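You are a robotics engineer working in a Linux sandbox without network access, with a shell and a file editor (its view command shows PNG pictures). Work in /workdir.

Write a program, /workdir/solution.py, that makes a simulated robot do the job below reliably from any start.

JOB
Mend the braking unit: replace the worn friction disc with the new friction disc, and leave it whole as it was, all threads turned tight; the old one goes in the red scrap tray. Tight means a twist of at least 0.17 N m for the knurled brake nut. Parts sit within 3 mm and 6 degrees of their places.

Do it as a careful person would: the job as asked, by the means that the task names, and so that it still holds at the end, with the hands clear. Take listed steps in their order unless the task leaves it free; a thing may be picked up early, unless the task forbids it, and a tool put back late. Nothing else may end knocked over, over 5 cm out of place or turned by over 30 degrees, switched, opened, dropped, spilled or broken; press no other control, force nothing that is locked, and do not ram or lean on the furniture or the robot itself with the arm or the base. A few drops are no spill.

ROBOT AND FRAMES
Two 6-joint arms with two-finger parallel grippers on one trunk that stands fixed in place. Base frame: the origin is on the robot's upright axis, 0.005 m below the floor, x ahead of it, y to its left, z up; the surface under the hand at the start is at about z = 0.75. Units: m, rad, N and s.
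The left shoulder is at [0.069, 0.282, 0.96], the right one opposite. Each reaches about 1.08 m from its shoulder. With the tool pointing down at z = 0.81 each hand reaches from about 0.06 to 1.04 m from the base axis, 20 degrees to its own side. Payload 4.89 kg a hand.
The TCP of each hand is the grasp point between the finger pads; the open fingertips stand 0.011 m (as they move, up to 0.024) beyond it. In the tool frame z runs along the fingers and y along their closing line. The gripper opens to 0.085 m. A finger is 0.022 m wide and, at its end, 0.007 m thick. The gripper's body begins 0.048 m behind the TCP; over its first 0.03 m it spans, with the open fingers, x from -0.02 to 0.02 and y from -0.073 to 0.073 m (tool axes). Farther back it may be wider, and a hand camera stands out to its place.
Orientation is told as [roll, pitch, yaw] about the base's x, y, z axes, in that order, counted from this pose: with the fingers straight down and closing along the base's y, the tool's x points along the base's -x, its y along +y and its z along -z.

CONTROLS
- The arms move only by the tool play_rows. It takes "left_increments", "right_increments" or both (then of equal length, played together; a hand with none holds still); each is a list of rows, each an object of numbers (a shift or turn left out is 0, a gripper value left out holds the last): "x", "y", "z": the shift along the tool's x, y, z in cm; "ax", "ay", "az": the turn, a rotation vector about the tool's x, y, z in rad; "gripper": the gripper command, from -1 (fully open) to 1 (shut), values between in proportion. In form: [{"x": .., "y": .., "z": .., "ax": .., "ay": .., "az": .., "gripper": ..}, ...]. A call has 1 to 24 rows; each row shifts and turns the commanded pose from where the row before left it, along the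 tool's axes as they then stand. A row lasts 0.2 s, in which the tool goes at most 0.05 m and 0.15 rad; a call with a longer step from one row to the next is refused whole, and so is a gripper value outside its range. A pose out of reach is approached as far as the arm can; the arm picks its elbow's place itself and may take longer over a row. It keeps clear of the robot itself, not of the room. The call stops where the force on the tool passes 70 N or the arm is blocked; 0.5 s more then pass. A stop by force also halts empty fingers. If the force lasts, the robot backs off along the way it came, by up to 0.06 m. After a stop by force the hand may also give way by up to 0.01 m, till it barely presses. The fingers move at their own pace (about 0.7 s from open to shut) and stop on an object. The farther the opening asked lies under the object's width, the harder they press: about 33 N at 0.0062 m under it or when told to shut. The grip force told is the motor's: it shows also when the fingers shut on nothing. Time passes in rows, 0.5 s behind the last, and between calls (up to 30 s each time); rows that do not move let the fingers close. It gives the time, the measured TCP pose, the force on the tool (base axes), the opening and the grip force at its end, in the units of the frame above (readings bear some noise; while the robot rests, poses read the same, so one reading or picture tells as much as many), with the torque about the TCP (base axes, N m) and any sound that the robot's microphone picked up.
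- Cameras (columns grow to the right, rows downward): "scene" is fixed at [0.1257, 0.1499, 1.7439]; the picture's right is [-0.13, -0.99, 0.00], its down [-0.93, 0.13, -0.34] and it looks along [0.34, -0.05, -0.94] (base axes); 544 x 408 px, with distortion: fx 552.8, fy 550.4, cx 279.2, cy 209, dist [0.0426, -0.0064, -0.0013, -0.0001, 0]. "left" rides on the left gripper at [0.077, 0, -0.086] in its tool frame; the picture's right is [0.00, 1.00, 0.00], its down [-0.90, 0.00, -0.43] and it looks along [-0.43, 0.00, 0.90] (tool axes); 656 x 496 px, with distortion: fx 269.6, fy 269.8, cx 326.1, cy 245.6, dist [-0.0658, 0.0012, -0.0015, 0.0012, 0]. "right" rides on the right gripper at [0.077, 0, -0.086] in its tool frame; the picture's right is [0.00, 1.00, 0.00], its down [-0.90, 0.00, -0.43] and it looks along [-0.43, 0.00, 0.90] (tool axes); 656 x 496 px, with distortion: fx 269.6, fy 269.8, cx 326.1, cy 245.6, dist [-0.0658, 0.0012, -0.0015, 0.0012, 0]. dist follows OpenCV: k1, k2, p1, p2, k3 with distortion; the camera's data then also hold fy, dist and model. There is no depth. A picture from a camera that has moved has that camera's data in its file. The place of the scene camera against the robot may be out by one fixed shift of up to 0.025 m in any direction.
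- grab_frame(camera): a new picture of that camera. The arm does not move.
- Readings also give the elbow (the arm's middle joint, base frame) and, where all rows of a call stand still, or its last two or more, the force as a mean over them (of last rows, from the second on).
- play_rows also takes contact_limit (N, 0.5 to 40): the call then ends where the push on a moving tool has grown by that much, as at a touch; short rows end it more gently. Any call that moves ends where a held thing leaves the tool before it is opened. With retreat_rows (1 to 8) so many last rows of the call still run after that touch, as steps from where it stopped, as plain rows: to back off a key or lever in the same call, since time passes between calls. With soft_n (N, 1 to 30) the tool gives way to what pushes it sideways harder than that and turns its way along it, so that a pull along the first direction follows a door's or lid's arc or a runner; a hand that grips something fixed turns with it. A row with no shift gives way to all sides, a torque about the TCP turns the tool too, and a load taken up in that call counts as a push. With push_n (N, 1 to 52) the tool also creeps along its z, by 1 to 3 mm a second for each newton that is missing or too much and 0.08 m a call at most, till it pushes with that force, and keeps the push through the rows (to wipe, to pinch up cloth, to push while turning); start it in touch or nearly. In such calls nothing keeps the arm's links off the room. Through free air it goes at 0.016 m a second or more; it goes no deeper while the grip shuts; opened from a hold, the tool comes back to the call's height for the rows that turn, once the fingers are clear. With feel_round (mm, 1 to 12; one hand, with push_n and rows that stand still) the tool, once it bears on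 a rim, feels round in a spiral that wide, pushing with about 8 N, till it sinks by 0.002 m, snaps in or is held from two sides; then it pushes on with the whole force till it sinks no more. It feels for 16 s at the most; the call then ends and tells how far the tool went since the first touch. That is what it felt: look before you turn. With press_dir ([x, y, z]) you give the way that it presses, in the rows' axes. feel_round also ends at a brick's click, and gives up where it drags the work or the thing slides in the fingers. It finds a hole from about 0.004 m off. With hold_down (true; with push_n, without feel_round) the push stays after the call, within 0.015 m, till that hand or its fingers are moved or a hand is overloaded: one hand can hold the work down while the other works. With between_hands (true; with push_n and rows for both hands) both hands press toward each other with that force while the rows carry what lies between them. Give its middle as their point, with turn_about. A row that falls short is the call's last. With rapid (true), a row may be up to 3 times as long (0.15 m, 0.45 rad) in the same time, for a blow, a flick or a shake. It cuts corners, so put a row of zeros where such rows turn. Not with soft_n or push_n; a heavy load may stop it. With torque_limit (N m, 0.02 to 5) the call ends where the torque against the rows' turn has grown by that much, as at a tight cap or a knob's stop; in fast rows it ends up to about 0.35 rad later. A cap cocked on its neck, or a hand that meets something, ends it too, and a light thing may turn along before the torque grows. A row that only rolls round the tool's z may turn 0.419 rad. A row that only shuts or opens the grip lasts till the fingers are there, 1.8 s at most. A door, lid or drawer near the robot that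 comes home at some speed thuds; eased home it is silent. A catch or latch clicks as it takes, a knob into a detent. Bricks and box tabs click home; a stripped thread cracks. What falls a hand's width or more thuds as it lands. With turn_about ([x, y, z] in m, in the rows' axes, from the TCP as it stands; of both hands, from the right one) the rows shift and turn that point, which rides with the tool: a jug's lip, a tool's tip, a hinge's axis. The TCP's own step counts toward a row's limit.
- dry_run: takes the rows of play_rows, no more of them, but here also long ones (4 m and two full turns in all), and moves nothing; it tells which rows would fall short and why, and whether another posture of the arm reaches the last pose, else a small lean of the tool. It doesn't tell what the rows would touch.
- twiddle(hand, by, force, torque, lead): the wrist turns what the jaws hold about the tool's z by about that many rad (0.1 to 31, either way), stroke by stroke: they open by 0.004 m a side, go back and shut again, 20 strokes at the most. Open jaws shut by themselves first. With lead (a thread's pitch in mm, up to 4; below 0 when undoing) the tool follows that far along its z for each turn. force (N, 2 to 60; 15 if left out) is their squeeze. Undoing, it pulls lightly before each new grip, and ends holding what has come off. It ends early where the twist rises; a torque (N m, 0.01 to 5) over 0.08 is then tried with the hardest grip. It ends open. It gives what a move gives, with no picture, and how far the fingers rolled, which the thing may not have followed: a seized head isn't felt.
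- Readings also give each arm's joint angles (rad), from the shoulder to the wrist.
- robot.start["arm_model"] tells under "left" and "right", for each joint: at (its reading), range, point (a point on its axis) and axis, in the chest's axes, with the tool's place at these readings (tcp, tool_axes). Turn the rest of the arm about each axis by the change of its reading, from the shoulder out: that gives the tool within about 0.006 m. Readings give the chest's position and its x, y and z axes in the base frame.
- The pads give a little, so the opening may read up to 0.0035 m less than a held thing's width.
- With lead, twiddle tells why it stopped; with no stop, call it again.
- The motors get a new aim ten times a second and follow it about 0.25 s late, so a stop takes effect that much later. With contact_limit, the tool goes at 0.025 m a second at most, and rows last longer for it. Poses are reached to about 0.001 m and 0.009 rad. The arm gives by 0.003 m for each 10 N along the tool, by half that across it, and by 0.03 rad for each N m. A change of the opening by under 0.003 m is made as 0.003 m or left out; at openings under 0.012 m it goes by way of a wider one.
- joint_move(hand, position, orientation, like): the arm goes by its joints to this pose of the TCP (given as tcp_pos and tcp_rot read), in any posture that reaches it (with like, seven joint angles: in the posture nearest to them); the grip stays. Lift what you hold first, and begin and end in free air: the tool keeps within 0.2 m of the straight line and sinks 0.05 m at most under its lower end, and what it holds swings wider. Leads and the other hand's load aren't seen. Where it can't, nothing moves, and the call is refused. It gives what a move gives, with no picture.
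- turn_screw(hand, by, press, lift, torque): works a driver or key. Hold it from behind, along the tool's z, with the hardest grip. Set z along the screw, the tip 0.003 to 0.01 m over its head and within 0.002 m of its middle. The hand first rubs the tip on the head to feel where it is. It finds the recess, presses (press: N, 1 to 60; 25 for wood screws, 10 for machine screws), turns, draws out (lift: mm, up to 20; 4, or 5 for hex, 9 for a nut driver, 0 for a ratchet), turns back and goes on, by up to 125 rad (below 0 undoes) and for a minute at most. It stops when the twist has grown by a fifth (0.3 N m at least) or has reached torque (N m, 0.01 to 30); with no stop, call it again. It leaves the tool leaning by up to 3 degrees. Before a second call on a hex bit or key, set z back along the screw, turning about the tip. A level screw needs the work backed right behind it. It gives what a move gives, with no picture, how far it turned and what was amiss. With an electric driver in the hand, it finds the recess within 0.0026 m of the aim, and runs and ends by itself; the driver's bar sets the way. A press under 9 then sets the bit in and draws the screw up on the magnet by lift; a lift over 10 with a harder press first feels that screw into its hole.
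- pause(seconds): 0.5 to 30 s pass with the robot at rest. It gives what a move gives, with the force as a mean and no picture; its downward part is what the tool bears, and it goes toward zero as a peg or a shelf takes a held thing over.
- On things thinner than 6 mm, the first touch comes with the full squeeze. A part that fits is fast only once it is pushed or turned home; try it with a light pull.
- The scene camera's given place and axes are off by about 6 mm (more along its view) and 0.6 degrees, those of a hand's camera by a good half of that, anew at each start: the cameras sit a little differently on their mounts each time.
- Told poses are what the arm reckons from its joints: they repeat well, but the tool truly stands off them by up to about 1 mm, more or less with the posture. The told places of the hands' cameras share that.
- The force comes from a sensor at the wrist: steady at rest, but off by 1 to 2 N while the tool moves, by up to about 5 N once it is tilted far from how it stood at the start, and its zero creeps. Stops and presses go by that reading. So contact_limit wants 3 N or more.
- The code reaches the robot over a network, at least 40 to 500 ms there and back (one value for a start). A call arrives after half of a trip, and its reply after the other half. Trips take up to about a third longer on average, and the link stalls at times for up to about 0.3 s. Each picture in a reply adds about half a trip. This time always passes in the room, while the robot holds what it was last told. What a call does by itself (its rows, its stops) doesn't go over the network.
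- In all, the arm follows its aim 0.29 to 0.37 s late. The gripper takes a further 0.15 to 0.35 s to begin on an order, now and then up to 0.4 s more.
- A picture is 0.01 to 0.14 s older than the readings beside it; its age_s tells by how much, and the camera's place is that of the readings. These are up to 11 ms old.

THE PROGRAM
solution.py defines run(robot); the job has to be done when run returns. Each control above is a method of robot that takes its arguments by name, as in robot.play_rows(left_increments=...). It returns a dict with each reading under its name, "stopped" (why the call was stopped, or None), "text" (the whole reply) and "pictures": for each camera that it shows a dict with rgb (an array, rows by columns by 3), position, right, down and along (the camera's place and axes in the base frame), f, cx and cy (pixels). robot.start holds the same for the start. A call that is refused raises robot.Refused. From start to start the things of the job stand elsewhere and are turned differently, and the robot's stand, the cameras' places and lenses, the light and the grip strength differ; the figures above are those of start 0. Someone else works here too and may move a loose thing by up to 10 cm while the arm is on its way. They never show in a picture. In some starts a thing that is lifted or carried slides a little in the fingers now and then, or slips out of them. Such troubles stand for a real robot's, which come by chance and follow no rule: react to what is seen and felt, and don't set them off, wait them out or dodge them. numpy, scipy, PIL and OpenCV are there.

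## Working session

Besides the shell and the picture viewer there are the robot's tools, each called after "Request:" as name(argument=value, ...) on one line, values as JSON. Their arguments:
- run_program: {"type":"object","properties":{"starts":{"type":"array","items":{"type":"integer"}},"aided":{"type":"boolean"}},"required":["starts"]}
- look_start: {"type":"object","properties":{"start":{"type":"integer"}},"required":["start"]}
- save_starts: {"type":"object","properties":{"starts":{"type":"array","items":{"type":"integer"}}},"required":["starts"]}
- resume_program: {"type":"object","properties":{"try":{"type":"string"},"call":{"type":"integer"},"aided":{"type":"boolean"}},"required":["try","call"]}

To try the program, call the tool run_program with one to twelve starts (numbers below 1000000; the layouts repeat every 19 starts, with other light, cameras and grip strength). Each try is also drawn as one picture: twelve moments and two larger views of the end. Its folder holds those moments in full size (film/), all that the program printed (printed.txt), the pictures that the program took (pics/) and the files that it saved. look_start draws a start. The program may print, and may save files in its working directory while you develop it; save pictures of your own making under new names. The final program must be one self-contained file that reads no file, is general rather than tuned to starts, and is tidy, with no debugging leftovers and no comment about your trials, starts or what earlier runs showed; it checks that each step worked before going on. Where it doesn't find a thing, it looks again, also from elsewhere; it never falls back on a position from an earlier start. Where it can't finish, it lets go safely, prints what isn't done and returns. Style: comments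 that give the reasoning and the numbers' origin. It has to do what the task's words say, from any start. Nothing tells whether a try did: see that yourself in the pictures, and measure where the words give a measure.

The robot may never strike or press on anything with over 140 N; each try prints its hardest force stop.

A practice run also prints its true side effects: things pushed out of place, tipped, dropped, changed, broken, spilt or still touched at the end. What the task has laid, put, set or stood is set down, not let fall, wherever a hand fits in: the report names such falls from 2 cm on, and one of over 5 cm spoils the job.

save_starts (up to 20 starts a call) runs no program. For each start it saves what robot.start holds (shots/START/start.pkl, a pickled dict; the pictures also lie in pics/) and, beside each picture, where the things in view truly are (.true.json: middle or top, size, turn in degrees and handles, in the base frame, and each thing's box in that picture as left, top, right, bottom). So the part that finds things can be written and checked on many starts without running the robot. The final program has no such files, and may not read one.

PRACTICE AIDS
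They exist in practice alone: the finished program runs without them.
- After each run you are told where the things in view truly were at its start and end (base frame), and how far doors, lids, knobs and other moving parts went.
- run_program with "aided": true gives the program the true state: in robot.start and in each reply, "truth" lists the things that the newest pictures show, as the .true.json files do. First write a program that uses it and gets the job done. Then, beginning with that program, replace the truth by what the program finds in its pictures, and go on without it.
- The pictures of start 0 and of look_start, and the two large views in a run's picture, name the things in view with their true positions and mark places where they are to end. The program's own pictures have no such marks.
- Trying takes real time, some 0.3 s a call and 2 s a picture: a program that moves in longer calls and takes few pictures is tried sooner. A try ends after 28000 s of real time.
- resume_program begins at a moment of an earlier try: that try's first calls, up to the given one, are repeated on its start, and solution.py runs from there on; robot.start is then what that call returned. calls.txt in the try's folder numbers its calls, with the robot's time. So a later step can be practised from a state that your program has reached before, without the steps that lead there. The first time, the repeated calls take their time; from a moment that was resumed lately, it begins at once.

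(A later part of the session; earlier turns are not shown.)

```bash
cd /workdir && cat dev/p3_arm.py dev/p4_find.py
```

```text
# ---------------------------------------------------------------------------------------- the arm
# A hand's frame is its TCP with the orientation as the robot tells it: with the fingers down its
# z points up, the jaws close along its y, and the camera sits on its -x side.

TO_TOOL = np.array([-1.0, 1.0, -1.0])
FINGER_HALF_WIDTH = 0.011
HOUSING_RADIUS = 0.065  # of the wrist, where it joins the forearm
FULL_GAP = 0.085
SHUT = 0.006            # nothing but the cover's wall is held by less
WRIST_SWING = 2.8       # the last joint's stops are at 3.05 rad
MOST_LEAN = 0.92        # leaning farther toward the shoulder, the wrist's housing nears the table

# Where the left arm would meet the robot itself, as dry_run tells it, with some room to spare.
NEAREST = 0.16          # the forearm's end, out from the shoulder's axis
RIGHTMOST = -1.05       # the arm's heading, short of the right upper arm
SHOULDER = np.array([0.145, -0.31])     # of the right arm, once that is drawn back
TRUNK = [(0, 0, 0.02, -1, -0.135, (0.15, 0.56)), (*SHOULDER, 0.1, -1, 1)]   # in the chest's frame

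Posture = namedtuple("Posture", "heading radius stretch wrist housing")


def fingertip(gap):
    """How far the tips stand beyond the TCP: 11 mm open, 24 mm shut, swinging on 57 mm links."""
    return 0.024 - 0.057 + np.sqrt(0.057 ** 2 - (gap / 2 - 0.0055) ** 2)


def thickness(above_tip):
    """A finger is 7 mm thick at its end; from 12 mm above that its linkage spreads outward."""
    return 0.007 + 0.8 * np.maximum(above_tip - 0.012, 0)


@cache
def hand_balls(gap):
    """Balls (x, y, z, radius) that stand for the fingers' edges, the knuckles, palm and camera."""
    finger = np.array([(x * FINGER_HALF_WIDTH, gap / 2 + y, above - fingertip(gap), 0)
                       for above in np.arange(0, 0.037, 0.004) for y in (0, thickness(above))
                       for x in np.linspace(-1, 1, 7)] + [(0, 0.052, 0.055, 0.024)])
    return np.vstack([finger, finger * (1, -1, 1, 1), (0, 0, 0.11, 0.058), (-0.08, 0, 0.095, 0.032)])


def lowest_point(hand, gap):
    balls = hand_balls(gap)
    return np.min(apply(hand, balls[:, :3])[:, 2] - balls[:, 3])


class Mishap(Exception):
    """A step went wrong in a way that a fresh look and another go may put right."""


class FallsShort(Mishap):
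    """The arm has stopped short of a pose, at a joint's end or to keep clear of the robot itself."""


class Arm:
    """One arm: straight moves to poses, the jaws and the hand's camera."""

    def __init__(self, robot, side):
        self.robot, self.side = robot, side
        self.load = self.grip = None    # the part that the jaws carry, and its pose in the hand
        self.read(robot.start)
        self.aim = self.hand            # rows count from the commanded pose, so that is kept track of
        self.told_mount = relative(self.hand, View(robot.start["pictures"][side]).camera)
        self.correction = np.eye(4)

        model = robot.start["arm_model"][side]
        point, across = np.array(model["point"]), np.array(model["axis"][1])
        self.chest = pose(robot.start["chest position"])
        self.base = apply(self.chest, point[0])
        self.side_offset = (point[0] - point[6]) @ across
        self.wrist_link = abs((point[6] - point[5]) @ np.array(model["axis"][5]))
        self.hand_length = (point[5] - model["tcp"]) @ self.hand[:3, 2]
        links = np.cross(point[[3, 4]] - point[[1, 3]], across)
        self.span = np.linalg.norm(links, axis=1).sum() - 0.005     # keeps the elbow a little bent

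    def read(self, reply):
        def reading(name):
            return reply[f"{self.side}_{name}"]
        self.hand = pose(reading("tcp_pos"), Rotation.from_euler("xyz", reading("tcp_rot")).as_rotvec())
        self.gap, self.wrist = reading("finger_gap"), reading("joint angles")[-1]
        self.push, self.twist, self.text = reading("ft_force")[2], reading("torque")[2], reply["text"]
        if self.load:
            self.load.frame = self.hand @ self.grip

    def posture(self, hand):
        """For a pose of the hand: the arm's heading, how far the forearm ends from the shoulder's axis
        and from the shoulder, the last joint's angle, and points along the wrist's housing."""
        wrist = apply(hand, (0, 0, self.hand_length)) - self.base
        heading = np.arctan2(wrist[1], wrist[0]) + np.arcsin(
            np.clip(self.side_offset / np.hypot(*wrist[:2]), -1, 1))
        across = np.array([-np.sin(heading), np.cos(heading), 0])
        outward = np.cross(across, hand[:3, 2])
        outward /= np.linalg.norm(outward) + 1e-12
        fifth = wrist - self.wrist_link * outward
        fourth = fifth + self.side_offset * across
        return Posture(heading, fourth[0] * across[1] - fourth[1] * across[0], np.linalg.norm(fourth),
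                       np.arctan2(-outward @ hand[:3, 1], outward @ hand[:3, 0]),
                       self.base + np.linspace(fifth, fourth + 0.05 * across, 4))

    def reaches(self, hand):
        """Whether the arm can take a pose.  It leans far only toward its shoulder, over known table."""
        heading, radius, stretch, wrist, _ = self.posture(hand)
        ahead, aside, up = relative(upright((0, 0, 0), heading), hand)[:3, 2]
        return (heading > RIGHTMOST and radius > NEAREST and stretch < self.span and abs(wrist) < 3.0
                and up > np.cos(MOST_LEAN) and max(ahead, abs(aside)) < 0.38)

    def facing(self, position, wrist=0.0):
        """The hand at a position, fingers down, with the last joint at this angle."""
        return upright(position, self.posture(upright(position)).heading + wrist)

    def within_reach(self, hand):
        """The pose itself, or a near one at its height that the arm reaches."""
        for _ in range(6):
            heading, radius, stretch, *_ = self.posture(hand)
            lack = max(NEAREST - radius, 0) - max(stretch - self.span, 0)
            hand = pose((lack * np.cos(heading), lack * np.sin(heading), 0)) @ hand
        return upright(self.base, max(RIGHTMOST - heading, 0)) @ pose(-self.base) @ hand

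    def row_to(self, target):
        """The row that takes the aim to a pose, rounded as the robot does so as not to drift."""
        step = relative(self.aim, target)
        shift, turn = np.round(step[:3, 3], 4), np.round(turn_of(step), 3)
        self.aim = self.aim @ pose(shift, turn)
        values = np.r_[shift * TO_TOOL * 100, turn * TO_TOOL]
        return dict(zip(("x", "y", "z", "ax", "ay", "az"), values.tolist()))

    def lose_load(self):
        part, self.load = self.load, None
        part.lost = True
        raise Mishap(f"{part.name} has slipped out of the fingers")

    def play(self, rows, **options):
        """Play rows; True if they ended early at the touch or the twist that was asked for."""
        for first in range(0, len(rows), 24):
            reply = self.robot.play_rows(**{f"{self.side}_increments": rows[first:first + 24]}, **options)
            before = self.gap
            self.read(reply)
            short, stopped = "out of reach" in self.text, reply["stopped"]
            if short or stopped:
                self.aim = self.hand
            if self.load and (self.gap < SHUT < before or "left the tool" in self.text):
                self.lose_load()
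            if short:
                raise FallsShort("the arm falls short of its aim")
            if stopped:
                if "asked" not in stopped:
                    raise Mishap(stopped)
                return True
        return False

    def move(self, target, step=0.04, settle=False):
        """Go straight to a pose, easing in and out, turning the way the last joint allows."""
        start = self.aim
        before, after = self.posture(start), self.posture(target)
        swing = after.wrist - self.wrist + wrap(after.heading - before.heading)
        swing += wrap(yaw_of(target) - yaw_of(start) - swing)
        tilt, new_tilt = (-tipping(frame, 0) for frame in (start, target))
        shift = target[:3, 3] - start[:3, 3]
        need = max(np.linalg.norm(shift) / step, np.linalg.norm([swing, *(new_tilt - tilt)]) / 0.12)
        paces = np.ones(1) if need < 0.3 else np.r_[0.35, np.ones(int(need + 0.3)), 0.35]
        rows = [self.row_to(pose(start[:3, 3] + s * shift, tilt + s * (new_tilt - tilt))
                            @ upright((0, 0, 0), yaw_of(start) + s * swing))
                for s in np.cumsum(paces) / paces.sum()]
        self.play(rows + [{"x": 0.0}] * (2 if settle else 0))
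        # At rest in free air the hand is where it is told to be, give or take the joints' friction.
        error = relative(self.aim, self.hand)
        if settle and (np.linalg.norm(error[:3, 3]) > 0.0007 or np.linalg.norm(turn_of(error)) > 0.006):
            self.aim = self.hand

    def feel(self, shift, force, fine=0.003):
        """Shift the hand till it meets a force; True if it did.  The last stretch goes slowly."""
        start, length = self.aim, np.linalg.norm(shift)
        way, coarse = shift / length, max(length - fine, 0)
        marks = np.r_[np.linspace(0, coarse, int(np.ceil(coarse / 0.008)) + 1)[1:],
                      np.linspace(coarse, length, int(np.ceil((length - coarse) / 0.0015)) + 1)[1:]]
        touched = self.play([self.row_to(pose(way * s) @ start) for s in marks], contact_limit=force)
        if touched:
            self.aim = pose(way * ((self.hand[:3, 3] - start[:3, 3]) @ way)) @ start
        return touched

    def roll_rows(self, angle, rise=0.0, step=0.4):
        """Rows that turn the hand about its own axis; counter-clockwise from above is positive."""
        start, count = self.aim, max(1, int(np.ceil(abs(angle) / step - 0.03)))
        return [self.row_to(start @ upright((0, 0, rise * s), angle * s))
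                for s in np.arange(1, count + 1) / count]

    @staticmethod
    def jaw_rows(gap):
        return [{"gripper": float(np.clip(1 - 2 * gap / FULL_GAP, -1, 1))}]

    def jaws(self, gap):
        self.load = None
        if abs(self.gap - gap) > 0.003:
            self.play(self.jaw_rows(gap))

    def look(self):
        view = View(self.robot.grab_frame(camera=self.side)["pictures"][self.side])
        view.hand, view.gap = view.camera @ np.linalg.inv(self.told_mount), self.gap
        view.camera = view.camera @ self.correction
        if self.load:
            view.load = self.load.kind.shape, view.hand @ self.grip
        return view


# ---------------------------------------------------------------------------------------- finding

SURVEY_HEIGHT = 0.32    # the fingertips clear the leaflet, which stands 0.265 m high
LOOKING_GAP = 0.07      # the camera sees a whole part between the fingers


class Part:
    """A loose thing, its seat in the unit's frame, and where it was last seen or put."""

    def __init__(self, name, kind, seat=None):
        self.name, self.kind, self.seat = name, kind, seat
        self.frame = None
        self.handled = self.lost = False


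class Finder:
    """Keeps track of the unit and the parts, and takes the hand about without meeting them."""

    def __init__(self, robot):
        self.robot, self.arm = robot, Arm(robot, "left")
        self.table = 0.75           # as told, till the cover has been touched
        self.unit = self.leaflet = None
        self.cover = Part("the cover", COVER, (0, 0, COVER_SEAT))
        self.plate = Part("the pressure plate", PLATE, (0, 0, PLATE_SEAT))
        self.worn = Part("the worn disc", WORN_DISC, (0, 0, DISC_SEAT))
        self.new = Part("the new disc", NEW_DISC, (0, 0, DISC_SEAT))
        self.nuts = [Part(f"nut {number}", NUT, (*stud, NUT_SEAT)) for number, stud in enumerate(STUDS, 1)]
        self.tray = Part("the scrap tray", TRAY)
        self.parts = [self.cover, self.plate, self.worn, self.new, self.tray, *self.nuts]
        self.fitted = {self.cover, self.plate, self.worn, *self.nuts}
        self.close_views = []       # of the part that was located last
        self.overviews = []         # of the table round the unit

    def seat(self, part):
        return self.unit @ pose(part.seat)

    def others(self, part):
        return [other for other in self.parts if other is not part and other.frame is not None]

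    def travel_height(self, hand=np.eye(4)):
        """The TCP's height at which a hand so turned, and its load, pass 15 mm over all parts."""
        arm, lowest = self.arm, lowest_point(hand, 0)
        tops = [part.kind.extent(part.frame)[1] for part in self.others(arm.load)]
        if arm.load:
            lowest = min(lowest, arm.load.kind.extent(hand @ arm.grip)[0])
        return max([self.table + NUT_SEAT + NUT.height, *tops]) + 0.015 + hand[2, 3] - lowest

    def leaflet_gaps(self, points):
        return np.full(len(points), np.inf) if self.leaflet is None else LEAFLET.gaps(points, self.leaflet)

    def past_leaflet(self, start, end, height):
        """The least height, from this one up, at which the way between two poses clears the leaflet."""
        arm, balls = self.arm, [(0.095, 0.13)]      # this takes in the camera, however it is turned
        if arm.load:
            balls.append((apply(arm.grip, arm.load.kind.middle)[2], arm.load.kind.radius + 0.035))
        way = np.linspace(start[:3, 3], end[:3, 3], 20) * (1, 1, 0)
        while any(self.leaflet_gaps(way + (height + z) * UP).min() < radius for z, radius in balls):
            height += 0.01
        return height

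    def at_height(self, hand, height):
        """A hand's pose at another height: in reach, and where the camera can swing past the right shoulder."""
        away = hand[:2, 3] - SHOULDER
        away *= max(0.215 / np.linalg.norm(away) - 1, 0)
        return self.arm.within_reach(pose((*away, height - hand[2, 3])) @ hand)

    def travel(self, target):
        """Go up, across and down to a pose, and come to rest there.  A load is carried low."""
        arm = self.arm
        step = 0.03 if arm.load else 0.045
        if flat_distance(arm.aim, target) > 0.02 or np.linalg.norm(turn_of(relative(arm.aim, target))) > 0.4:
            ends = arm.aim, target
            height = max(max(self.travel_height(end), 0 if arm.load else end[2, 3]) for end in ends)
            height = self.past_leaflet(*ends, height)
            for end in ends:
                if abs(end[2, 3] - height) > 0.002:
                    arm.move(self.at_height(end, height), step)
        arm.move(target, step, settle=True)

    def hover(self, position, wrist=0.0):
        hand = self.at_height(self.arm.facing(position, wrist), position[2])
        self.travel(self.at_height(hand, self.past_leaflet(hand, hand, hand[2, 3])))

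    def look_from(self, position, wrist=0.0):
        with suppress(FallsShort):      # a picture from a little short of the place serves as well
            self.hover(position, wrist)
        return self.arm.look()

    def gaps(self, points, part):
        """How far points lie from the table, the leaflet, the trunk, the unit and all parts but this one."""
< truncated lines 295-332 >
... place is some 4 mm out.  Seen from all round the cover must stay put,
        which fixes all of that but the height; a touch on the cover's knob gives the height.
        """
        arm, cover, top = self.arm, self.cover, Shape(COVER_TOP, COVER.shape.solids)
        arm.jaws(FULL_GAP)
        cover.frame = self.find_cover()
        view = self.look_from((*cover.frame[:2, 3], self.table + SURVEY_HEIGHT))
        for cover.frame in self.covers_in(view, cover.frame[:2, 3], 0.3):
            break
        else:
            raise Mishap("the unit is not where it seemed to be")
        knob = apply(cover.frame, COVER.height * UP)
        left = arm.facing(knob)[:3, 1]
        views = [self.look_from(knob + height * UP + aside * left, wrist) for height, aside, wrist in
                 ((0.12, 0.06, -1.9), (0.045, 0, -1.9), (0.045, 0, 0), (0.045, 0, 1.9), (0.12, -0.06, 1.9))]
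        frame, nudge = fit_with_camera(top, cover.frame, views, [0.02, 0.02, 0.02, 0, 0, 0.2],
                                       [0.004] * 3 + [0.006] * 3, reaches=(16, 16, 12, 8, 5, 3, 2, 1.5, 1.5))
        for view in views:
            view.camera = view.camera @ nudge
        if min(match(top, frame, [view]) for view in views) < 0.7:
            raise Mishap("the pictures of the cover do not agree")
        arm.correction, cover.frame = arm.correction @ nudge, frame

        self.touch_knob()
        error = self.height_over_knob()
        if not arm.feel(-0.006 * UP, 4, fine=0.006):
            raise Mishap("the fingers stopped short of the cover's knob")
        arm.move(raised(arm.aim, 0.016))
        arm.correction = relative(arm.told_mount, raised(arm.told_mount @ arm.correction, error))
        cover.frame = raised(frame, error)
        self.unit = raised(cover.frame, -COVER_SEAT)
        self.table = self.unit[2, 3]

    def find_leaflet(self):
        """Find the one tall thing that stands near the work, so as to keep off it."""
        over_unit = self.arm.facing((*self.unit[:2, 3], self.table + SURVEY_HEIGHT))
        for aside in (0, -0.15, 0.15):
            views = [self.look_from(apply(over_unit, (0, aside, 0)), wrist) for wrist in (-1.9, 0, 1.9)]
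            self.leaflet = detect_leaflet(views, self.unit[:3, 3])
            if self.leaflet is not None:
                return
        print("no leaflet is in sight")

    def height_over_knob(self):
        return self.arm.hand[2, 3] - fingertip(0) - self.cover.frame[2, 3] - COVER.height

    def touch_knob(self):
        """Set the shut fingertips on the cover's knob, feeling from 20 mm over it to 20 mm under."""
        self.hover(apply(self.cover.frame, (COVER.height + fingertip(0) + 0.02) * UP))
        if match(COVER.shape, self.cover.frame, [self.arm.look()], reach=3.0) < SEEN:
            raise Mishap("the unit has been moved")
        self.arm.jaws(0)
        if not self.arm.feel(-0.04 * UP, 4, fine=0.04):
            raise Mishap("the cover's knob was not felt where it was seen")

    def unit_kind(self):
        return unit_kind(self.worn in self.fitted or self.new in self.fitted, self.plate in self.fitted,
                         [number for number, nut in enumerate(self.nuts) if nut in self.fitted])

    def sight_unit(self, view):
        """Bring the unit's pose up to date from a picture; it is not bolted to the table."""
        kind, height = (COVER, COVER_SEAT) if self.cover in self.fitted else (self.unit_kind(), 0)
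        guess = raised(self.unit, height)
        frame = fit(kind.shape, guess, [view], [0.003, 0.003, 0, 0, 0, 0.02], reaches=(5, 3, 2, 1.5))
        if match(kind.shape, frame, [view]) < SEEN:
            found = detect(kind, [view], [(guess[:3, 3], 0.25, (0,))], yaw_of(guess), loose=False)
            if not found:
                return False
            frame = found[0]
        self.unit = raised(frame, -height)
        for part in self.fitted:
            part.frame = self.seat(part)
        return True

    def look_at_unit(self, wrist, rise=0.0):
        return self.look_from((*self.unit[:2, 3], self.travel_height() + rise), wrist)

    def locate_unit(self, wrist=0.0):
        """Look at the unit from straight over it, with the wrist at about this angle, and give that view."""
        self.arm.jaws(LOOKING_GAP)
        for rise, turn in ((0, 0), (0, 0), (0.1, 0), (0, 0.7), (0.15, -0.7), (0, -0.7), (0, 0)):
            before, view = self.unit, self.look_at_unit(wrist + turn, rise)
            if self.sight_unit(view) and rise == 0 and flat_distance(before, self.unit) < 0.015:
                return view
        # A part that has slipped, or has not gone into its seat, may lie on the unit and hide it.
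        if any(part.lost or flat_distance(part.frame, self.unit) < 0.1
               for part in self.others(None) if part not in self.fitted):
            return view
        raise Mishap("the unit is not to be seen")

    def is_seated(self, part, view):
        """Whether a picture shows a part in its seat, by a good margin on 3 mm and 6 degrees."""
        if part is self.plate:      # the bare armature's rim may pass for it, but not the unit as a whole
            bare, covered = (match(unit_kind(True, plate, []).shape, self.unit, [view]) for plate in (False, True))
            if bare > covered:
                return False
        seat, shape = self.seat(part), part.kind.shape
        frame = fit(shape, seat, [view], [0.003, 0.003, 0, 0, 0, 0.1], reaches=(5, 3, 2, 1.5))
        error = relative(seat, frame)
        return (match(shape, frame, [view]) > SEEN and np.linalg.norm(error[:3, 3]) < 0.0022
                and abs(yaw_of(error)) < np.radians(4.5))

    def nut_rise(self, nut):
        """How high over its seat a nut is seen on its stud, or None if it is not there.

        From nearly straight above, its height hardly shows.  So the camera is swung to the unit's
        other side, 40 degrees off the nut's axis, from where a pixel is about a millimetre of rise.
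        """
        x, y = relative(self.arm.facing(self.unit[:3, 3]), self.seat(nut))[:2, 3]
        view = self.locate_unit(np.clip(np.arctan2(y, x), 0.7 - WRIST_SWING, WRIST_SWING - 0.7))
        frames = [raised(self.seat(nut), rise) for rise in np.arange(-0.001, 0.009, 0.0005)]
        frame = max(frames, key=lambda frame: match(NUT.shape, frame, [view], reach=1.5))
        frame = fit(NUT.shape, frame, [view], [0, 0, 0.002, 0, 0, 0], reaches=(2, 1.5))
        seen = match(NUT.shape, frame, [view], reach=2.0) > 0.65    # a bare stud has round outlines too
        return frame[2, 3] - self.seat(nut)[2, 3] if seen else None

    # ---- loose parts

    def search(self, part, views, around, half):
        """The poses at which views show a part about a place, save where its twins stand.

        A part that has been handled may have fallen, to the table or on the unit, and tumbled.
        """
        centre = *around[:2, 3], self.table
        zones = [(centre, half, (0,))]
        if part.handled:
            zones += [(self.unit[:3, 3], 0.11, np.arange(0.008, 0.11, 0.012))]
            if part.kind.radius > part.kind.height:     # a flat part may have stayed up on its rim
                zones += [(centre, half, (part.kind.radius - part.kind.middle[2],))]
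        twins = [other.frame for other in self.others(part) if other.kind is part.kind]
        yaw = 0.0 if part.frame is None else yaw_of(part.frame)
        return [frame for frame in detect(part.kind, views, zones, yaw, tumbled=part.handled)
                if part.kind.extent(frame)[0] > self.table - 0.006
                and all(np.linalg.norm(apply(frame - twin, part.kind.middle)) > 0.015 for twin in twins)]

    def survey(self, part):
        """Guesses at where a part is, from pairs of high pictures all round the unit.

        The search for the tray begins on the right hand's side, any other on the left hand's.
        """
        height = self.table + SURVEY_HEIGHT
        over_unit, side = self.arm.facing((*self.unit[:2, 3], height)), -1 if part is self.tray else 1
        posts = [] if part.frame is None else [(*part.frame[:2, 3], height)]
        posts += [apply(over_unit, (ahead, side * aside, 0)) for ahead, aside in
                  ((0.03, 0.28), (0.03, -0.28), (-0.15, 0), (-0.1, 0.5), (0.22, 0.2), (0.22, -0.2), (-0.1, -0.5))]
        for post, wrist in product(posts, (0, 1.3)):
            centre = self.arm.within_reach(self.arm.facing(post))
            views = [self.look_from(apply(centre, (0, aside, 0)), wrist) for aside in (-0.06, 0.06)]
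            yield from self.search(part, views, centre, 0.45)

    def inspect(self, part, guess):
        """Look for a part at and round a guess, from three sides; True if it was found.

        Turning the wrist swings the camera by 0.15 m, which gives heights to a millimetre.
        """
        for _ in range(3):
            over = *apply(guess, part.kind.middle)[:2], self.travel_height()
            side = np.copysign(1.5, self.arm.wrist)
            views = self.close_views = [self.look_from(over, wrist) for wrist in (side, 0, -side)]
            frame = refine(part.kind, guess, views, loose=True)
            seen = is_seen(part.kind, frame, views)
            # Unless it plainly stands as it was left, some other pose may explain the pictures better.
            if (not seen or match(part.kind.shape, frame, views) < 0.7 or max(tilt_of(guess), tilt_of(frame)) > 0.15
                    or np.linalg.norm(apply(frame - guess, part.kind.middle)) > 0.008):
                found = self.search(part, views, guess, 0.2)
                near = [other for other in found    # of two stray nuts, keep to the one that is looked at
                        if flat_distance(other, guess) < 0.04 and match(part.kind.shape, other, views) > 0.7]
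                if seen and not found:
                    found = [either_way(part.kind, frame, views) if part.handled else frame]
                frame = next(chain(near, found), None)
            if frame is None:
                return False
            part.frame = frame
            if flat_distance(frame, guess) < 0.04 and over[2] < self.travel_height() + 0.02:
                return True
            guess = frame
        return False

    def locate(self, part):
        """Find a loose part: where it was last, else round there, else all about the unit."""
        self.arm.jaws(LOOKING_GAP)
        guesses = chain([] if part.frame is None else [part.frame], self.survey(part))
        if not any(self.inspect(part, guess) for guess in guesses):
            raise Mishap(f"{part.name} is not to be seen")
        part.lost = False
        if self.cover not in (part, *self.fitted):  # it is tall enough to be in the hand's way
            self.follow(self.cover, self.close_views)
        for nut in self.nuts:                       # a part that fell may have knocked a nut away
            if nut not in (part, *self.fitted) and flat_distance(nut.frame, part.frame) < 0.07:
                nut.lost = match(NUT.shape, nut.frame, self.close_views) < SEEN

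    def follow(self, part, views):
        """Keep up with a part that stands on the table, should it have been moved by up to 0.1 m."""
        if match(part.kind.shape, part.frame, views, reach=3.0) < SEEN:
            zone = (*part.frame[:2, 3], self.table), 0.25, (0,)
            found = detect(part.kind, views, [zone], yaw_of(part.frame), loose=False)
            part.frame = next((frame for frame in found if flat_distance(frame, part.frame) < 0.12), part.frame)

    # ---- room on the table

    def look_for_room(self, part):
        """Look over the table, from more places if need be, till there is a choice of spots for a part."""
        over_unit = self.arm.facing((*self.unit[:2, 3], self.table + SURVEY_HEIGHT))
        # A part that has to be turned over needs more choice, as the hand will lean far.
        self.overviews, wanted = [], 40 if tilt_of(part.frame) > 0.5 else 20
        # The fingers hide what lies beyond the unit, unless the wrist is turned.
        for ahead, aside, wrist in ((-0.06, 0, 0), (-0.06, -0.1, 1.5), (-0.06, 0.1, -1.5), (-0.28, 0, 0)):
            self.overviews.append(self.look_from(apply(over_unit, (ahead, aside, 0)), wrist))
            if self.arm.load and len(self.overviews) == 3:      # the fourth place may lie past the table's edge
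                wanted = 0
            if len(self.free_spots(part)) > wanted:
                return

    def free_spots(self, part, spare=0.025):
        """Places on bare table near the unit, with so much room and reach to spare; the best first."""
        step = 0.004
        grid = level_grid(self.unit[:3, 3], self.table, 0.55, step)

        def away_from(place):
            return np.linalg.norm(grid[..., :2] - place[:2], axis=2)

        def depth(region):
            return cv2.distanceTransform(np.uint8(region), cv2.DIST_L2, 5) * step

        from_unit = away_from(self.unit[:3, 3])
        known, in_sight = bare_table(self.overviews, grid, (from_unit > 0.1) & (from_unit < 0.17))
        known |= from_unit < 0.105
        # The table is convex, so it ends where the hull of its bare part does.
        patches = cv2.connectedComponents(np.uint8(known))[1]
        known = patches == patches[from_unit < 0.1][0]
        hull = cv2.convexHull(cv2.findNonZero(np.uint8(known)))
        inland = depth(cv2.fillConvexPoly(np.uint8(~in_sight), hull, 1))

        allowed = (from_unit > 0.14 + spare) & (np.abs(away_from(self.arm.base) - 0.61) < 0.3 - spare)
        allowed &= away_from(SHOULDER) > 0.175 + 4 * spare      # a part may be moved by 0.1 m
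        allowed &= self.leaflet_gaps(grid.reshape(-1, 3) + 0.13 * UP).reshape(allowed.shape) > 0.1 + spare
        # The way there counts most, then the way back to the unit; round parts are kept far from the edge.
        cost = 0.7 * away_from(part.frame[:3, 3]) + 0.3 * from_unit - 0.8 * np.minimum(inland, 0.4)
        if part is self.cover:      # the hand has to fit between it and the unit, should a part fall there
            cost -= 4 * np.minimum(from_unit, 0.22)
        for other in self.others(part):
            if other not in self.fitted:
                apart = away_from(apply(other.frame, other.kind.middle))
                allowed &= apart > other.kind.radius + part.kind.radius + 0.015 + spare
                known |= apart < other.kind.radius + 0.02
                if self.cover in (part, other):     # the camera hangs low enough to meet the cover
                    cost -= 6 * np.minimum(apart, 0.14)
        room = depth(known & (from_unit < 0.54))
        allowed &= room > max(part.kind.radius, 0.025) + spare
        cost = np.where(allowed, cost - 3 * np.minimum(room, 0.11), np.inf)     # the camera stands out 0.11 m
        spots = []
        while np.isfinite(cost.min()):
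            spots.append(grid[np.unravel_index(cost.argmin(), cost.shape)])
            cost[away_from(spots[-1]) < 0.03] = np.inf
        return spots
```

```bash
cd /workdir && cat dev/p5_handle.py
```

```text
# --------------------------------------------------------------------------------------- handling

OPENING = 0.014     # the open jaws pass a part by 7 mm a side
TURNS = np.radians(np.arange(0, 360, 15))

# Where a pad may bear on a part: from the pad's middle line, and from the fingertip.  The pad's
# corners serve a leaning hand, whose lowest edge has to stay off the part's shoulder.
PAD_PLACES = [(0, 0.01), (0, 0.007), (0, 0.0035),
              *[(side * x, z) for x, z in ((0.0055, 0.0055), (0.004, 0.0025), (0.007, 0.003), (0.0085, 0.002))
                for side in (-1, 1)]]

Choice = namedtuple("Choice", "grasp width merit")     # the grasp is the hand's pose in the part's frame

# The plate is not safe on its thin rim; let go at a tilt under 84 degrees, it settles on its foot.
PLATE_TIPS = 1.4


def leans(rest):
    """Angles between fingers and a part's axis at which it can be set down so tilted, the easiest first."""
    angles = sorted(np.linspace(0, np.pi, 49), key=lambda angle: abs(angle - rest))
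    return [angle for angle in angles if abs(angle - rest) < MOST_LEAN]


def resting(kind, grip, rest):
    """The least leaning pose of the hand that rests its load on the origin, so tilted."""
    lean = pose(turn=tipping(grip, rest))
    return pose(-np.r_[apply(lean @ grip, kind.middle)[:2], kind.extent(lean @ grip)[0]]) @ lean


@cache
def grasps(kind, grip, lean, rest):
    """The hand's poses in a part's frame for a grip and a lean, each with its pad's depth.

    The fingers keep off the part's other faces and, when it is set down so tilted, off the table.
    """
    if grip.slope and not np.isclose(lean, LIES):   # end to end, a lean is the same as a turn
        return []
    # A flat pad meets a hollow wall with its edges first, so that is tried with the jaws wider.
    fingers, found = hand_balls(grip.width + (0.01 if grip.offset else 0.005)), []
    for (x, z), side in product(PAD_PLACES, (-1, 1) if lean else (1,)):
        grasp = (pose((0, grip.offset, grip.height), (grip.slope, 0, 0)) @ pose(turn=(0, side * lean, 0))
                 @ pose((-x, 0, fingertip(grip.width) - z)))
        at_rest = resting(kind, np.linalg.inv(grasp), tilt_of(grasp) if rest is None else rest)
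        if (np.min(kind.gaps(apply(grasp, fingers[:, :3]), np.eye(4)) - fingers[:, 3]) > 0.0018
                and tilt_of(at_rest) < MOST_LEAN and lowest_point(at_rest, grip.width) > 0.001):
            found.append((grasp, z - abs(x) / 2))
    return found


class Handler(Finder):
    """Takes parts up, sets them down and lowers them into their seats.

    A fallen part is righted a quarter turn at a time: a hand that leans by 45 degrees takes it,
    spins it by half a turn, and sets it down.
    """

    def __init__(self, robot):
        super().__init__(robot)
        self.failed = []            # the hand's poses of the grasps and placings that have just gone wrong

    def rests(self, part):
        """The tilts at which to set a part down, the best first; None is just as it is held.

        Scrap may as well lie on its face.  The plate is let go as flat as a hand leaning by 45 degrees gets it.
        """
        slant = np.clip(tilt_of(self.arm.grip) - np.pi / 4, 0, PLATE_TIPS) if self.arm.load else PLATE_TIPS
        return STANDS, {self.plate: slant, self.worn: HEADSTAND}.get(part, LIES), None

    def has_failed(self, hand):
        return any(flat_distance(hand, other) < 0.02 and hand[:3, 1] @ other[:3, 1] > 0.85
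                   for other in self.failed[-4:])

    @contextmanager
    def going_for(self, hand):
        """Note a pose that the arm turns out not to get to, so that the next go chooses another."""
        try:
            yield
        except FallsShort:
            self.failed.append(hand)
            raise

    def clutter_beside(self, part):
        """Gives a function of a grasp: the share of the fingertips that is over neither part nor table."""
        if part in self.fitted or not part.handled:
            return lambda choice: 0.0
        step, middle = 0.001, apply(part.frame, part.kind.middle)
        grid = level_grid(middle, self.table, 0.12, step)
        own = np.linalg.norm(grid[..., :2] - middle[:2], axis=2) < part.kind.radius + 0.004
        free = own | bare_table(self.close_views, grid, ~own)[0]

        def share(choice):
            balls = hand_balls(choice.width + OPENING)
            tips = apply(part.frame @ choice.grasp, balls[balls[:, 2] < balls[0, 2] + 0.01, :3])
            columns, rows = np.round((tips - grid[0, 0])[:, :2] / step).astype(int).T
            return 1 - free[rows, columns].mean()
        return share

    def clear_of(self, hand, top):
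        """A hand's pose drawn back along its fingers till they are 10 mm or more over this height."""
        return self.arm.within_reach(hand @ pose(max(top + 0.036 - hand[2, 3], 0.02) / hand[2, 2] * UP))

    def room_at(self, hand, gap, part, frame, lift=0.03):
        """The room for a hand at a part and on its way there; none where the arm falls short."""
        if (hand[2, 2] < np.cos(MOST_LEAN) or self.has_failed(hand)
                or not (self.arm.reaches(hand) and self.arm.reaches(raised(hand, lift)))):
            return -np.inf
        return min(self.clearance(place, gap, part)
                   for place in (hand, self.clear_of(hand, part.kind.extent(frame)[1])))

    def grasp_choices(self, part, frames, lift, rests):
        """Lists of grasps that work with a part in all these poses, the least leaning first."""
        level = np.arctan2(frames[0][2, 1], frames[0][2, 0] + 1e-3)     # the jaws close level at this turn
        turns = [upright((0, 0, 0), level + turn) for turn in TURNS]
        for rest, grip in product(rests, part.kind.grips):
            for lean in leans(tilt_of(frames[0]) if rest is None else rest):
                choices = []
                for (grasp, depth), turn in product(grasps(part.kind, grip, lean, rest), turns):
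                    hands = [frame @ turn @ grasp for frame in frames]
                    room = min(self.room_at(hand, grip.width + OPENING, part, frame, lift)
                               for hand, frame in zip(hands, frames))
                    if room > 0.0015:
                        effort = max(abs(self.arm.posture(hand).wrist) + 3 * tilt_of(hand) for hand in hands)
                        merit = min(room, 0.01) + 1.5 * depth - 0.002 * effort
                        choices.append(Choice(turn @ grasp, grip.width, merit))
                if choices:
                    yield choices

    def plan_grasp(self, part, lift, goal=None):
        """The best grasp with which the arm can lift a part, and set it on a goal."""
        frames = [part.frame] if goal is None or tilt_of(part.frame) > 0.3 else [part.frame, goal]
        clutter, bests = self.clutter_beside(part), []
        for choices in self.grasp_choices(part, frames, max(lift, 0.03), self.rests(part)):
            bests.append(max(choices, key=lambda choice: choice.merit - 0.06 * clutter(choice)))
            if clutter(bests[-1]) < 0.15:
                break
        if not bests:
            self.failed = []
            raise Mishap(f"the fingers cannot get at {part.name}")
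        return min(bests, key=lambda choice: round(clutter(choice), 1))

    def confirm(self, part, view):
        """Make sure, from just over it, that a part is still there; unless its neighbours hide it."""
        shape, middle = part.kind.shape, apply(part.frame, part.kind.middle)
        if self.gaps(np.linspace(view.camera[:3, 3], middle, 20)[:16], part).min() < 0.01:
            return
        frame = fit(shape, part.frame, [*self.close_views, view], [0.002, 0.002, 0.001, 0, 0, 0],
                    reaches=(5, 3, 2, 1.5))
        if match(shape, frame, [view], reach=2.5) < 0.45:
            raise Mishap(f"{part.name} has been moved")
        part.frame = frame

    def pick(self, part, lift, goal=None):
        """Take a part from where it was just seen, and lift it."""
        arm = self.arm
        grasp, width, _ = self.plan_grasp(part, lift, goal)
        arm.jaws(width + OPENING)
        with self.going_for(part.frame @ grasp):
            self.travel(self.clear_of(part.frame @ grasp, part.kind.extent(part.frame)[1]))
            if part not in self.fitted:
                self.confirm(part, arm.look())
            hand = part.frame @ grasp
            touched = arm.feel(hand[:3, 3] - arm.aim[:3, 3], 8)
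        if touched and arm.hand[2, 3] > hand[2, 3] + 0.003:
            self.failed += [hand, hand @ upright((0, 0, 0), np.pi)]
            raise Mishap(f"the fingers met something beside {part.name}")

        arm.jaws(0)
        part.handled = True
        if abs(arm.gap - width) > 0.003:
            arm.jaws(width + OPENING)
            raise Mishap(f"the jaws missed {part.name}")
        # The jaws centre the part along their line; in the other ways it stays where it was.
        arm.load, arm.grip = part, pose(relative(arm.hand, hand)[:3, 3] * (1, 0, 1)) @ np.linalg.inv(grasp)
        self.fitted.discard(part)
        # The cover is a push fit; the unit's weight of some 40 N holds against that pull.
        if arm.feel(lift * UP, 36 if part is self.cover else 20):
            arm.jaws(width + OPENING)
            raise Mishap(f"{part.name} catches on something")

    def check_grip(self, view):
        """Measure how the load sits in the jaws; True if it has slid since it was last seen."""
        arm, shape = self.arm, self.arm.load.kind.shape
        spin = 0.03 if arm.load.kind.period else 0
        pinched = apply(np.linalg.inv(arm.grip), (0.006 - fingertip(arm.gap)) * UP)
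        fit_held = partial(fit, shape, views=[view], axes=view.hand[:3, :3], held=True)

        def merit(frame):   # a tilted rim fits two poses, but the pinched spot is still between the pads
            return match(shape, frame, [view], held=True) - 8 * abs(apply(relative(view.hand, frame), pinched)[0])

        firm = fit_held(view.hand @ arm.grip, freedom=[0.002, 0.001, 0, 0, 0, spin], reaches=(4, 3, 2, 1.5))
        # It may be anywhere down the pads, and may have swung about the jaws' line.  So much
        # freedom always fits a little better, and has to win by a margin.
        loose = max((fit_held(view.hand @ raised(arm.grip, -slide), freedom=[0.005, 0.0005, 0.003, 0.01, swing, spin])
                     for slide, swing in product(np.arange(0, 0.021, 0.004), (0.01, 0.2))), key=merit)
        slid = merit(loose) > merit(firm) + 0.18
        frame = loose if slid else firm
        if match(shape, frame, [view], held=True, reach=1.5) > SEEN:
            arm.grip = relative(view.hand, frame)
        elif arm.gap < SHUT:
            arm.lose_load()
        return slid

    def hand_for(self, frame):
        """The hand's pose that gives its load this pose."""
        return frame @ np.linalg.inv(self.arm.grip)

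    def let_go(self):
        arm, part = self.arm, self.arm.load
        arm.jaws(arm.gap + OPENING)
        if part is self.plate and tilt_of(arm.grip) > LIES:
            # It leans on the finger in its bore, which would draw it upright again if it rose at once.
            arm.feel(0.03 * arm.aim[:3, 2] * (1, 1, 0), 8)
        arm.move(self.clear_of(arm.aim, part.kind.extent(part.frame)[1]), 0.02, settle=True)

    def placing(self, spots):
        """The hand's pose that sets its load down on the first of some spots that will do.

        The load is stood up if the grasp allows it.  Else it is laid with its top toward the
        shoulder, as far as that goes, and where the next grasp can take it further.
        """
        arm, part = self.arm, self.arm.load
        rests = self.rests(part)
        for (rest, next_rests), spot in product(((STANDS, ()), (rests[1], rests[:1]), (rests[1], rests[1:2]),
                                                 (None, rests[:2]), (None, ())), spots):
            at_rest = resting(part.kind, arm.grip, tilt_of(arm.grip) if rest is None else rest)
            hands = [hand for hand in (arm.facing(spot, yaw) @ at_rest for yaw in TURNS)
                     if self.room_at(hand, arm.gap + OPENING, part, hand @ arm.grip) > -0.001]
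            if hands and rest not in (LIES, None):
                return min(hands, key=lambda hand: abs(arm.posture(hand).wrist))
            if hands:
                # A little off the arm's heading, as the last joint stops short of half a turn.
                hand = min(hands, key=lambda hand: (hand @ arm.grip)[:3, 2] @ arm.facing(spot, 0.26)[:3, 0])
                if not next_rests or any(self.grasp_choices(part, [hand @ arm.grip], 0.03, next_rests)):
                    return hand
        self.failed = []
        raise Mishap(f"there is no room to set {part.name} down")

    def set_down(self, spots):
        """Lower the load on to one of some spots till it bears there, and let go."""
        arm = self.arm
        hand = self.placing(spots)
        with self.going_for(hand):
            self.travel(raised(hand, 0.03))
            if self.check_grip(arm.look()):
                hand = self.placing(spots)
                self.travel(raised(hand, 0.03))
            # Held aslant, the plate may swing flat in the jaws before it bears.
            beyond = 0.012 + (arm.load is self.plate) * PLATE.radius * np.sin(tilt_of(hand @ arm.grip))
            for force in (4, 6):    # a first stop in mid-air may be the force reading's noise
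                touched = arm.feel((hand[2, 3] - beyond - arm.aim[2, 3]) * UP, force, fine=beyond + 0.008)
                if arm.hand[2, 3] < hand[2, 3] + 0.003:
                    break
        # A wide part that hangs askew touches early, with its rim.
        if not touched or arm.hand[2, 3] > hand[2, 3] + max(0.012, 0.45 * arm.load.kind.radius):
            raise Mishap(f"the place for {arm.load.name} is not clear")
        self.let_go()

    def park(self):
        """Set the load down on a free spot; if none is known, look over the table for one."""
        part = self.arm.load
        if not self.overviews:
            self.look_for_room(part)
        try:
            self.set_down(self.free_spots(part) + self.free_spots(part, spare=0.01))
        except Mishap:
            self.overviews = []
            raise

    def holds_squarely(self):
        """Whether the load is held by its top.  The wrist spins a nut, which has to lie on its axis."""
        arm, grip = self.arm, self.arm.load.kind.grips[0]
        lean, offset = (0.02, 0.0015) if arm.load.kind is NUT else (0.25, 0.01)
        return (tilt_of(arm.grip) < lean and abs(apply(arm.grip, grip.height * UP)[0]) < offset
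                and abs(arm.gap - grip.width) < 0.003)

    def fetch(self, part, lift, goal=None):
        """Take up a loose part squarely by its top, standing it up or bringing it nearer first."""
        for _ in range(7):
            self.locate(part)
            if tilt_of(part.frame) > 0.5 or not self.arm.reaches(self.arm.facing(part.frame[:3, 3])):
                self.look_for_room(part)
            self.pick(part, lift, goal)
            if self.holds_squarely():
                return
            self.park()
        raise Mishap(f"{part.name} cannot be gripped squarely")

    def lower_on(self, part, rest, clear, turn):
        """Lower the load over its seat, till its foot stands `rest` over that.

        `clear` is the height from which it is aimed, just over what it has to slip on to, and
        `turn` its turn against the seat.
        """
        arm = self.arm

        def target(height, nudge=0.0):
            return self.hand_for(raised(self.seat(part), height) @ upright((0, 0, 0), turn + nudge))

        # The pointed studs and shaft guide a part from 2 mm off, but hardly turn it.
        for nudge in (0, 0, 0.05, -0.05, 0.1, -0.1) if part is self.new else (0, 0, 0):
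            self.travel(self.at_height(target(clear), self.travel_height(target(clear))))
            view = arm.look()
            if self.check_grip(view) and not (self.holds_squarely() and arm.reaches(target(clear))):
                raise Mishap(f"{part.name} has slid in the fingers")
            self.sight_unit(view)
            self.travel(target(clear, nudge))
            for force in (5, 9):
                arm.feel((target(rest)[2, 3] - 0.004 - arm.aim[2, 3]) * UP, force, fine=0.03)
                excess = arm.hand[2, 3] - target(rest)[2, 3]
                if -0.003 < excess < 0.002:
                    return
                if excess < 0:
                    break
            arm.move(raised(arm.aim, clear - rest - excess), 0.01)
        raise Mishap(f"{part.name} does not go on")
```

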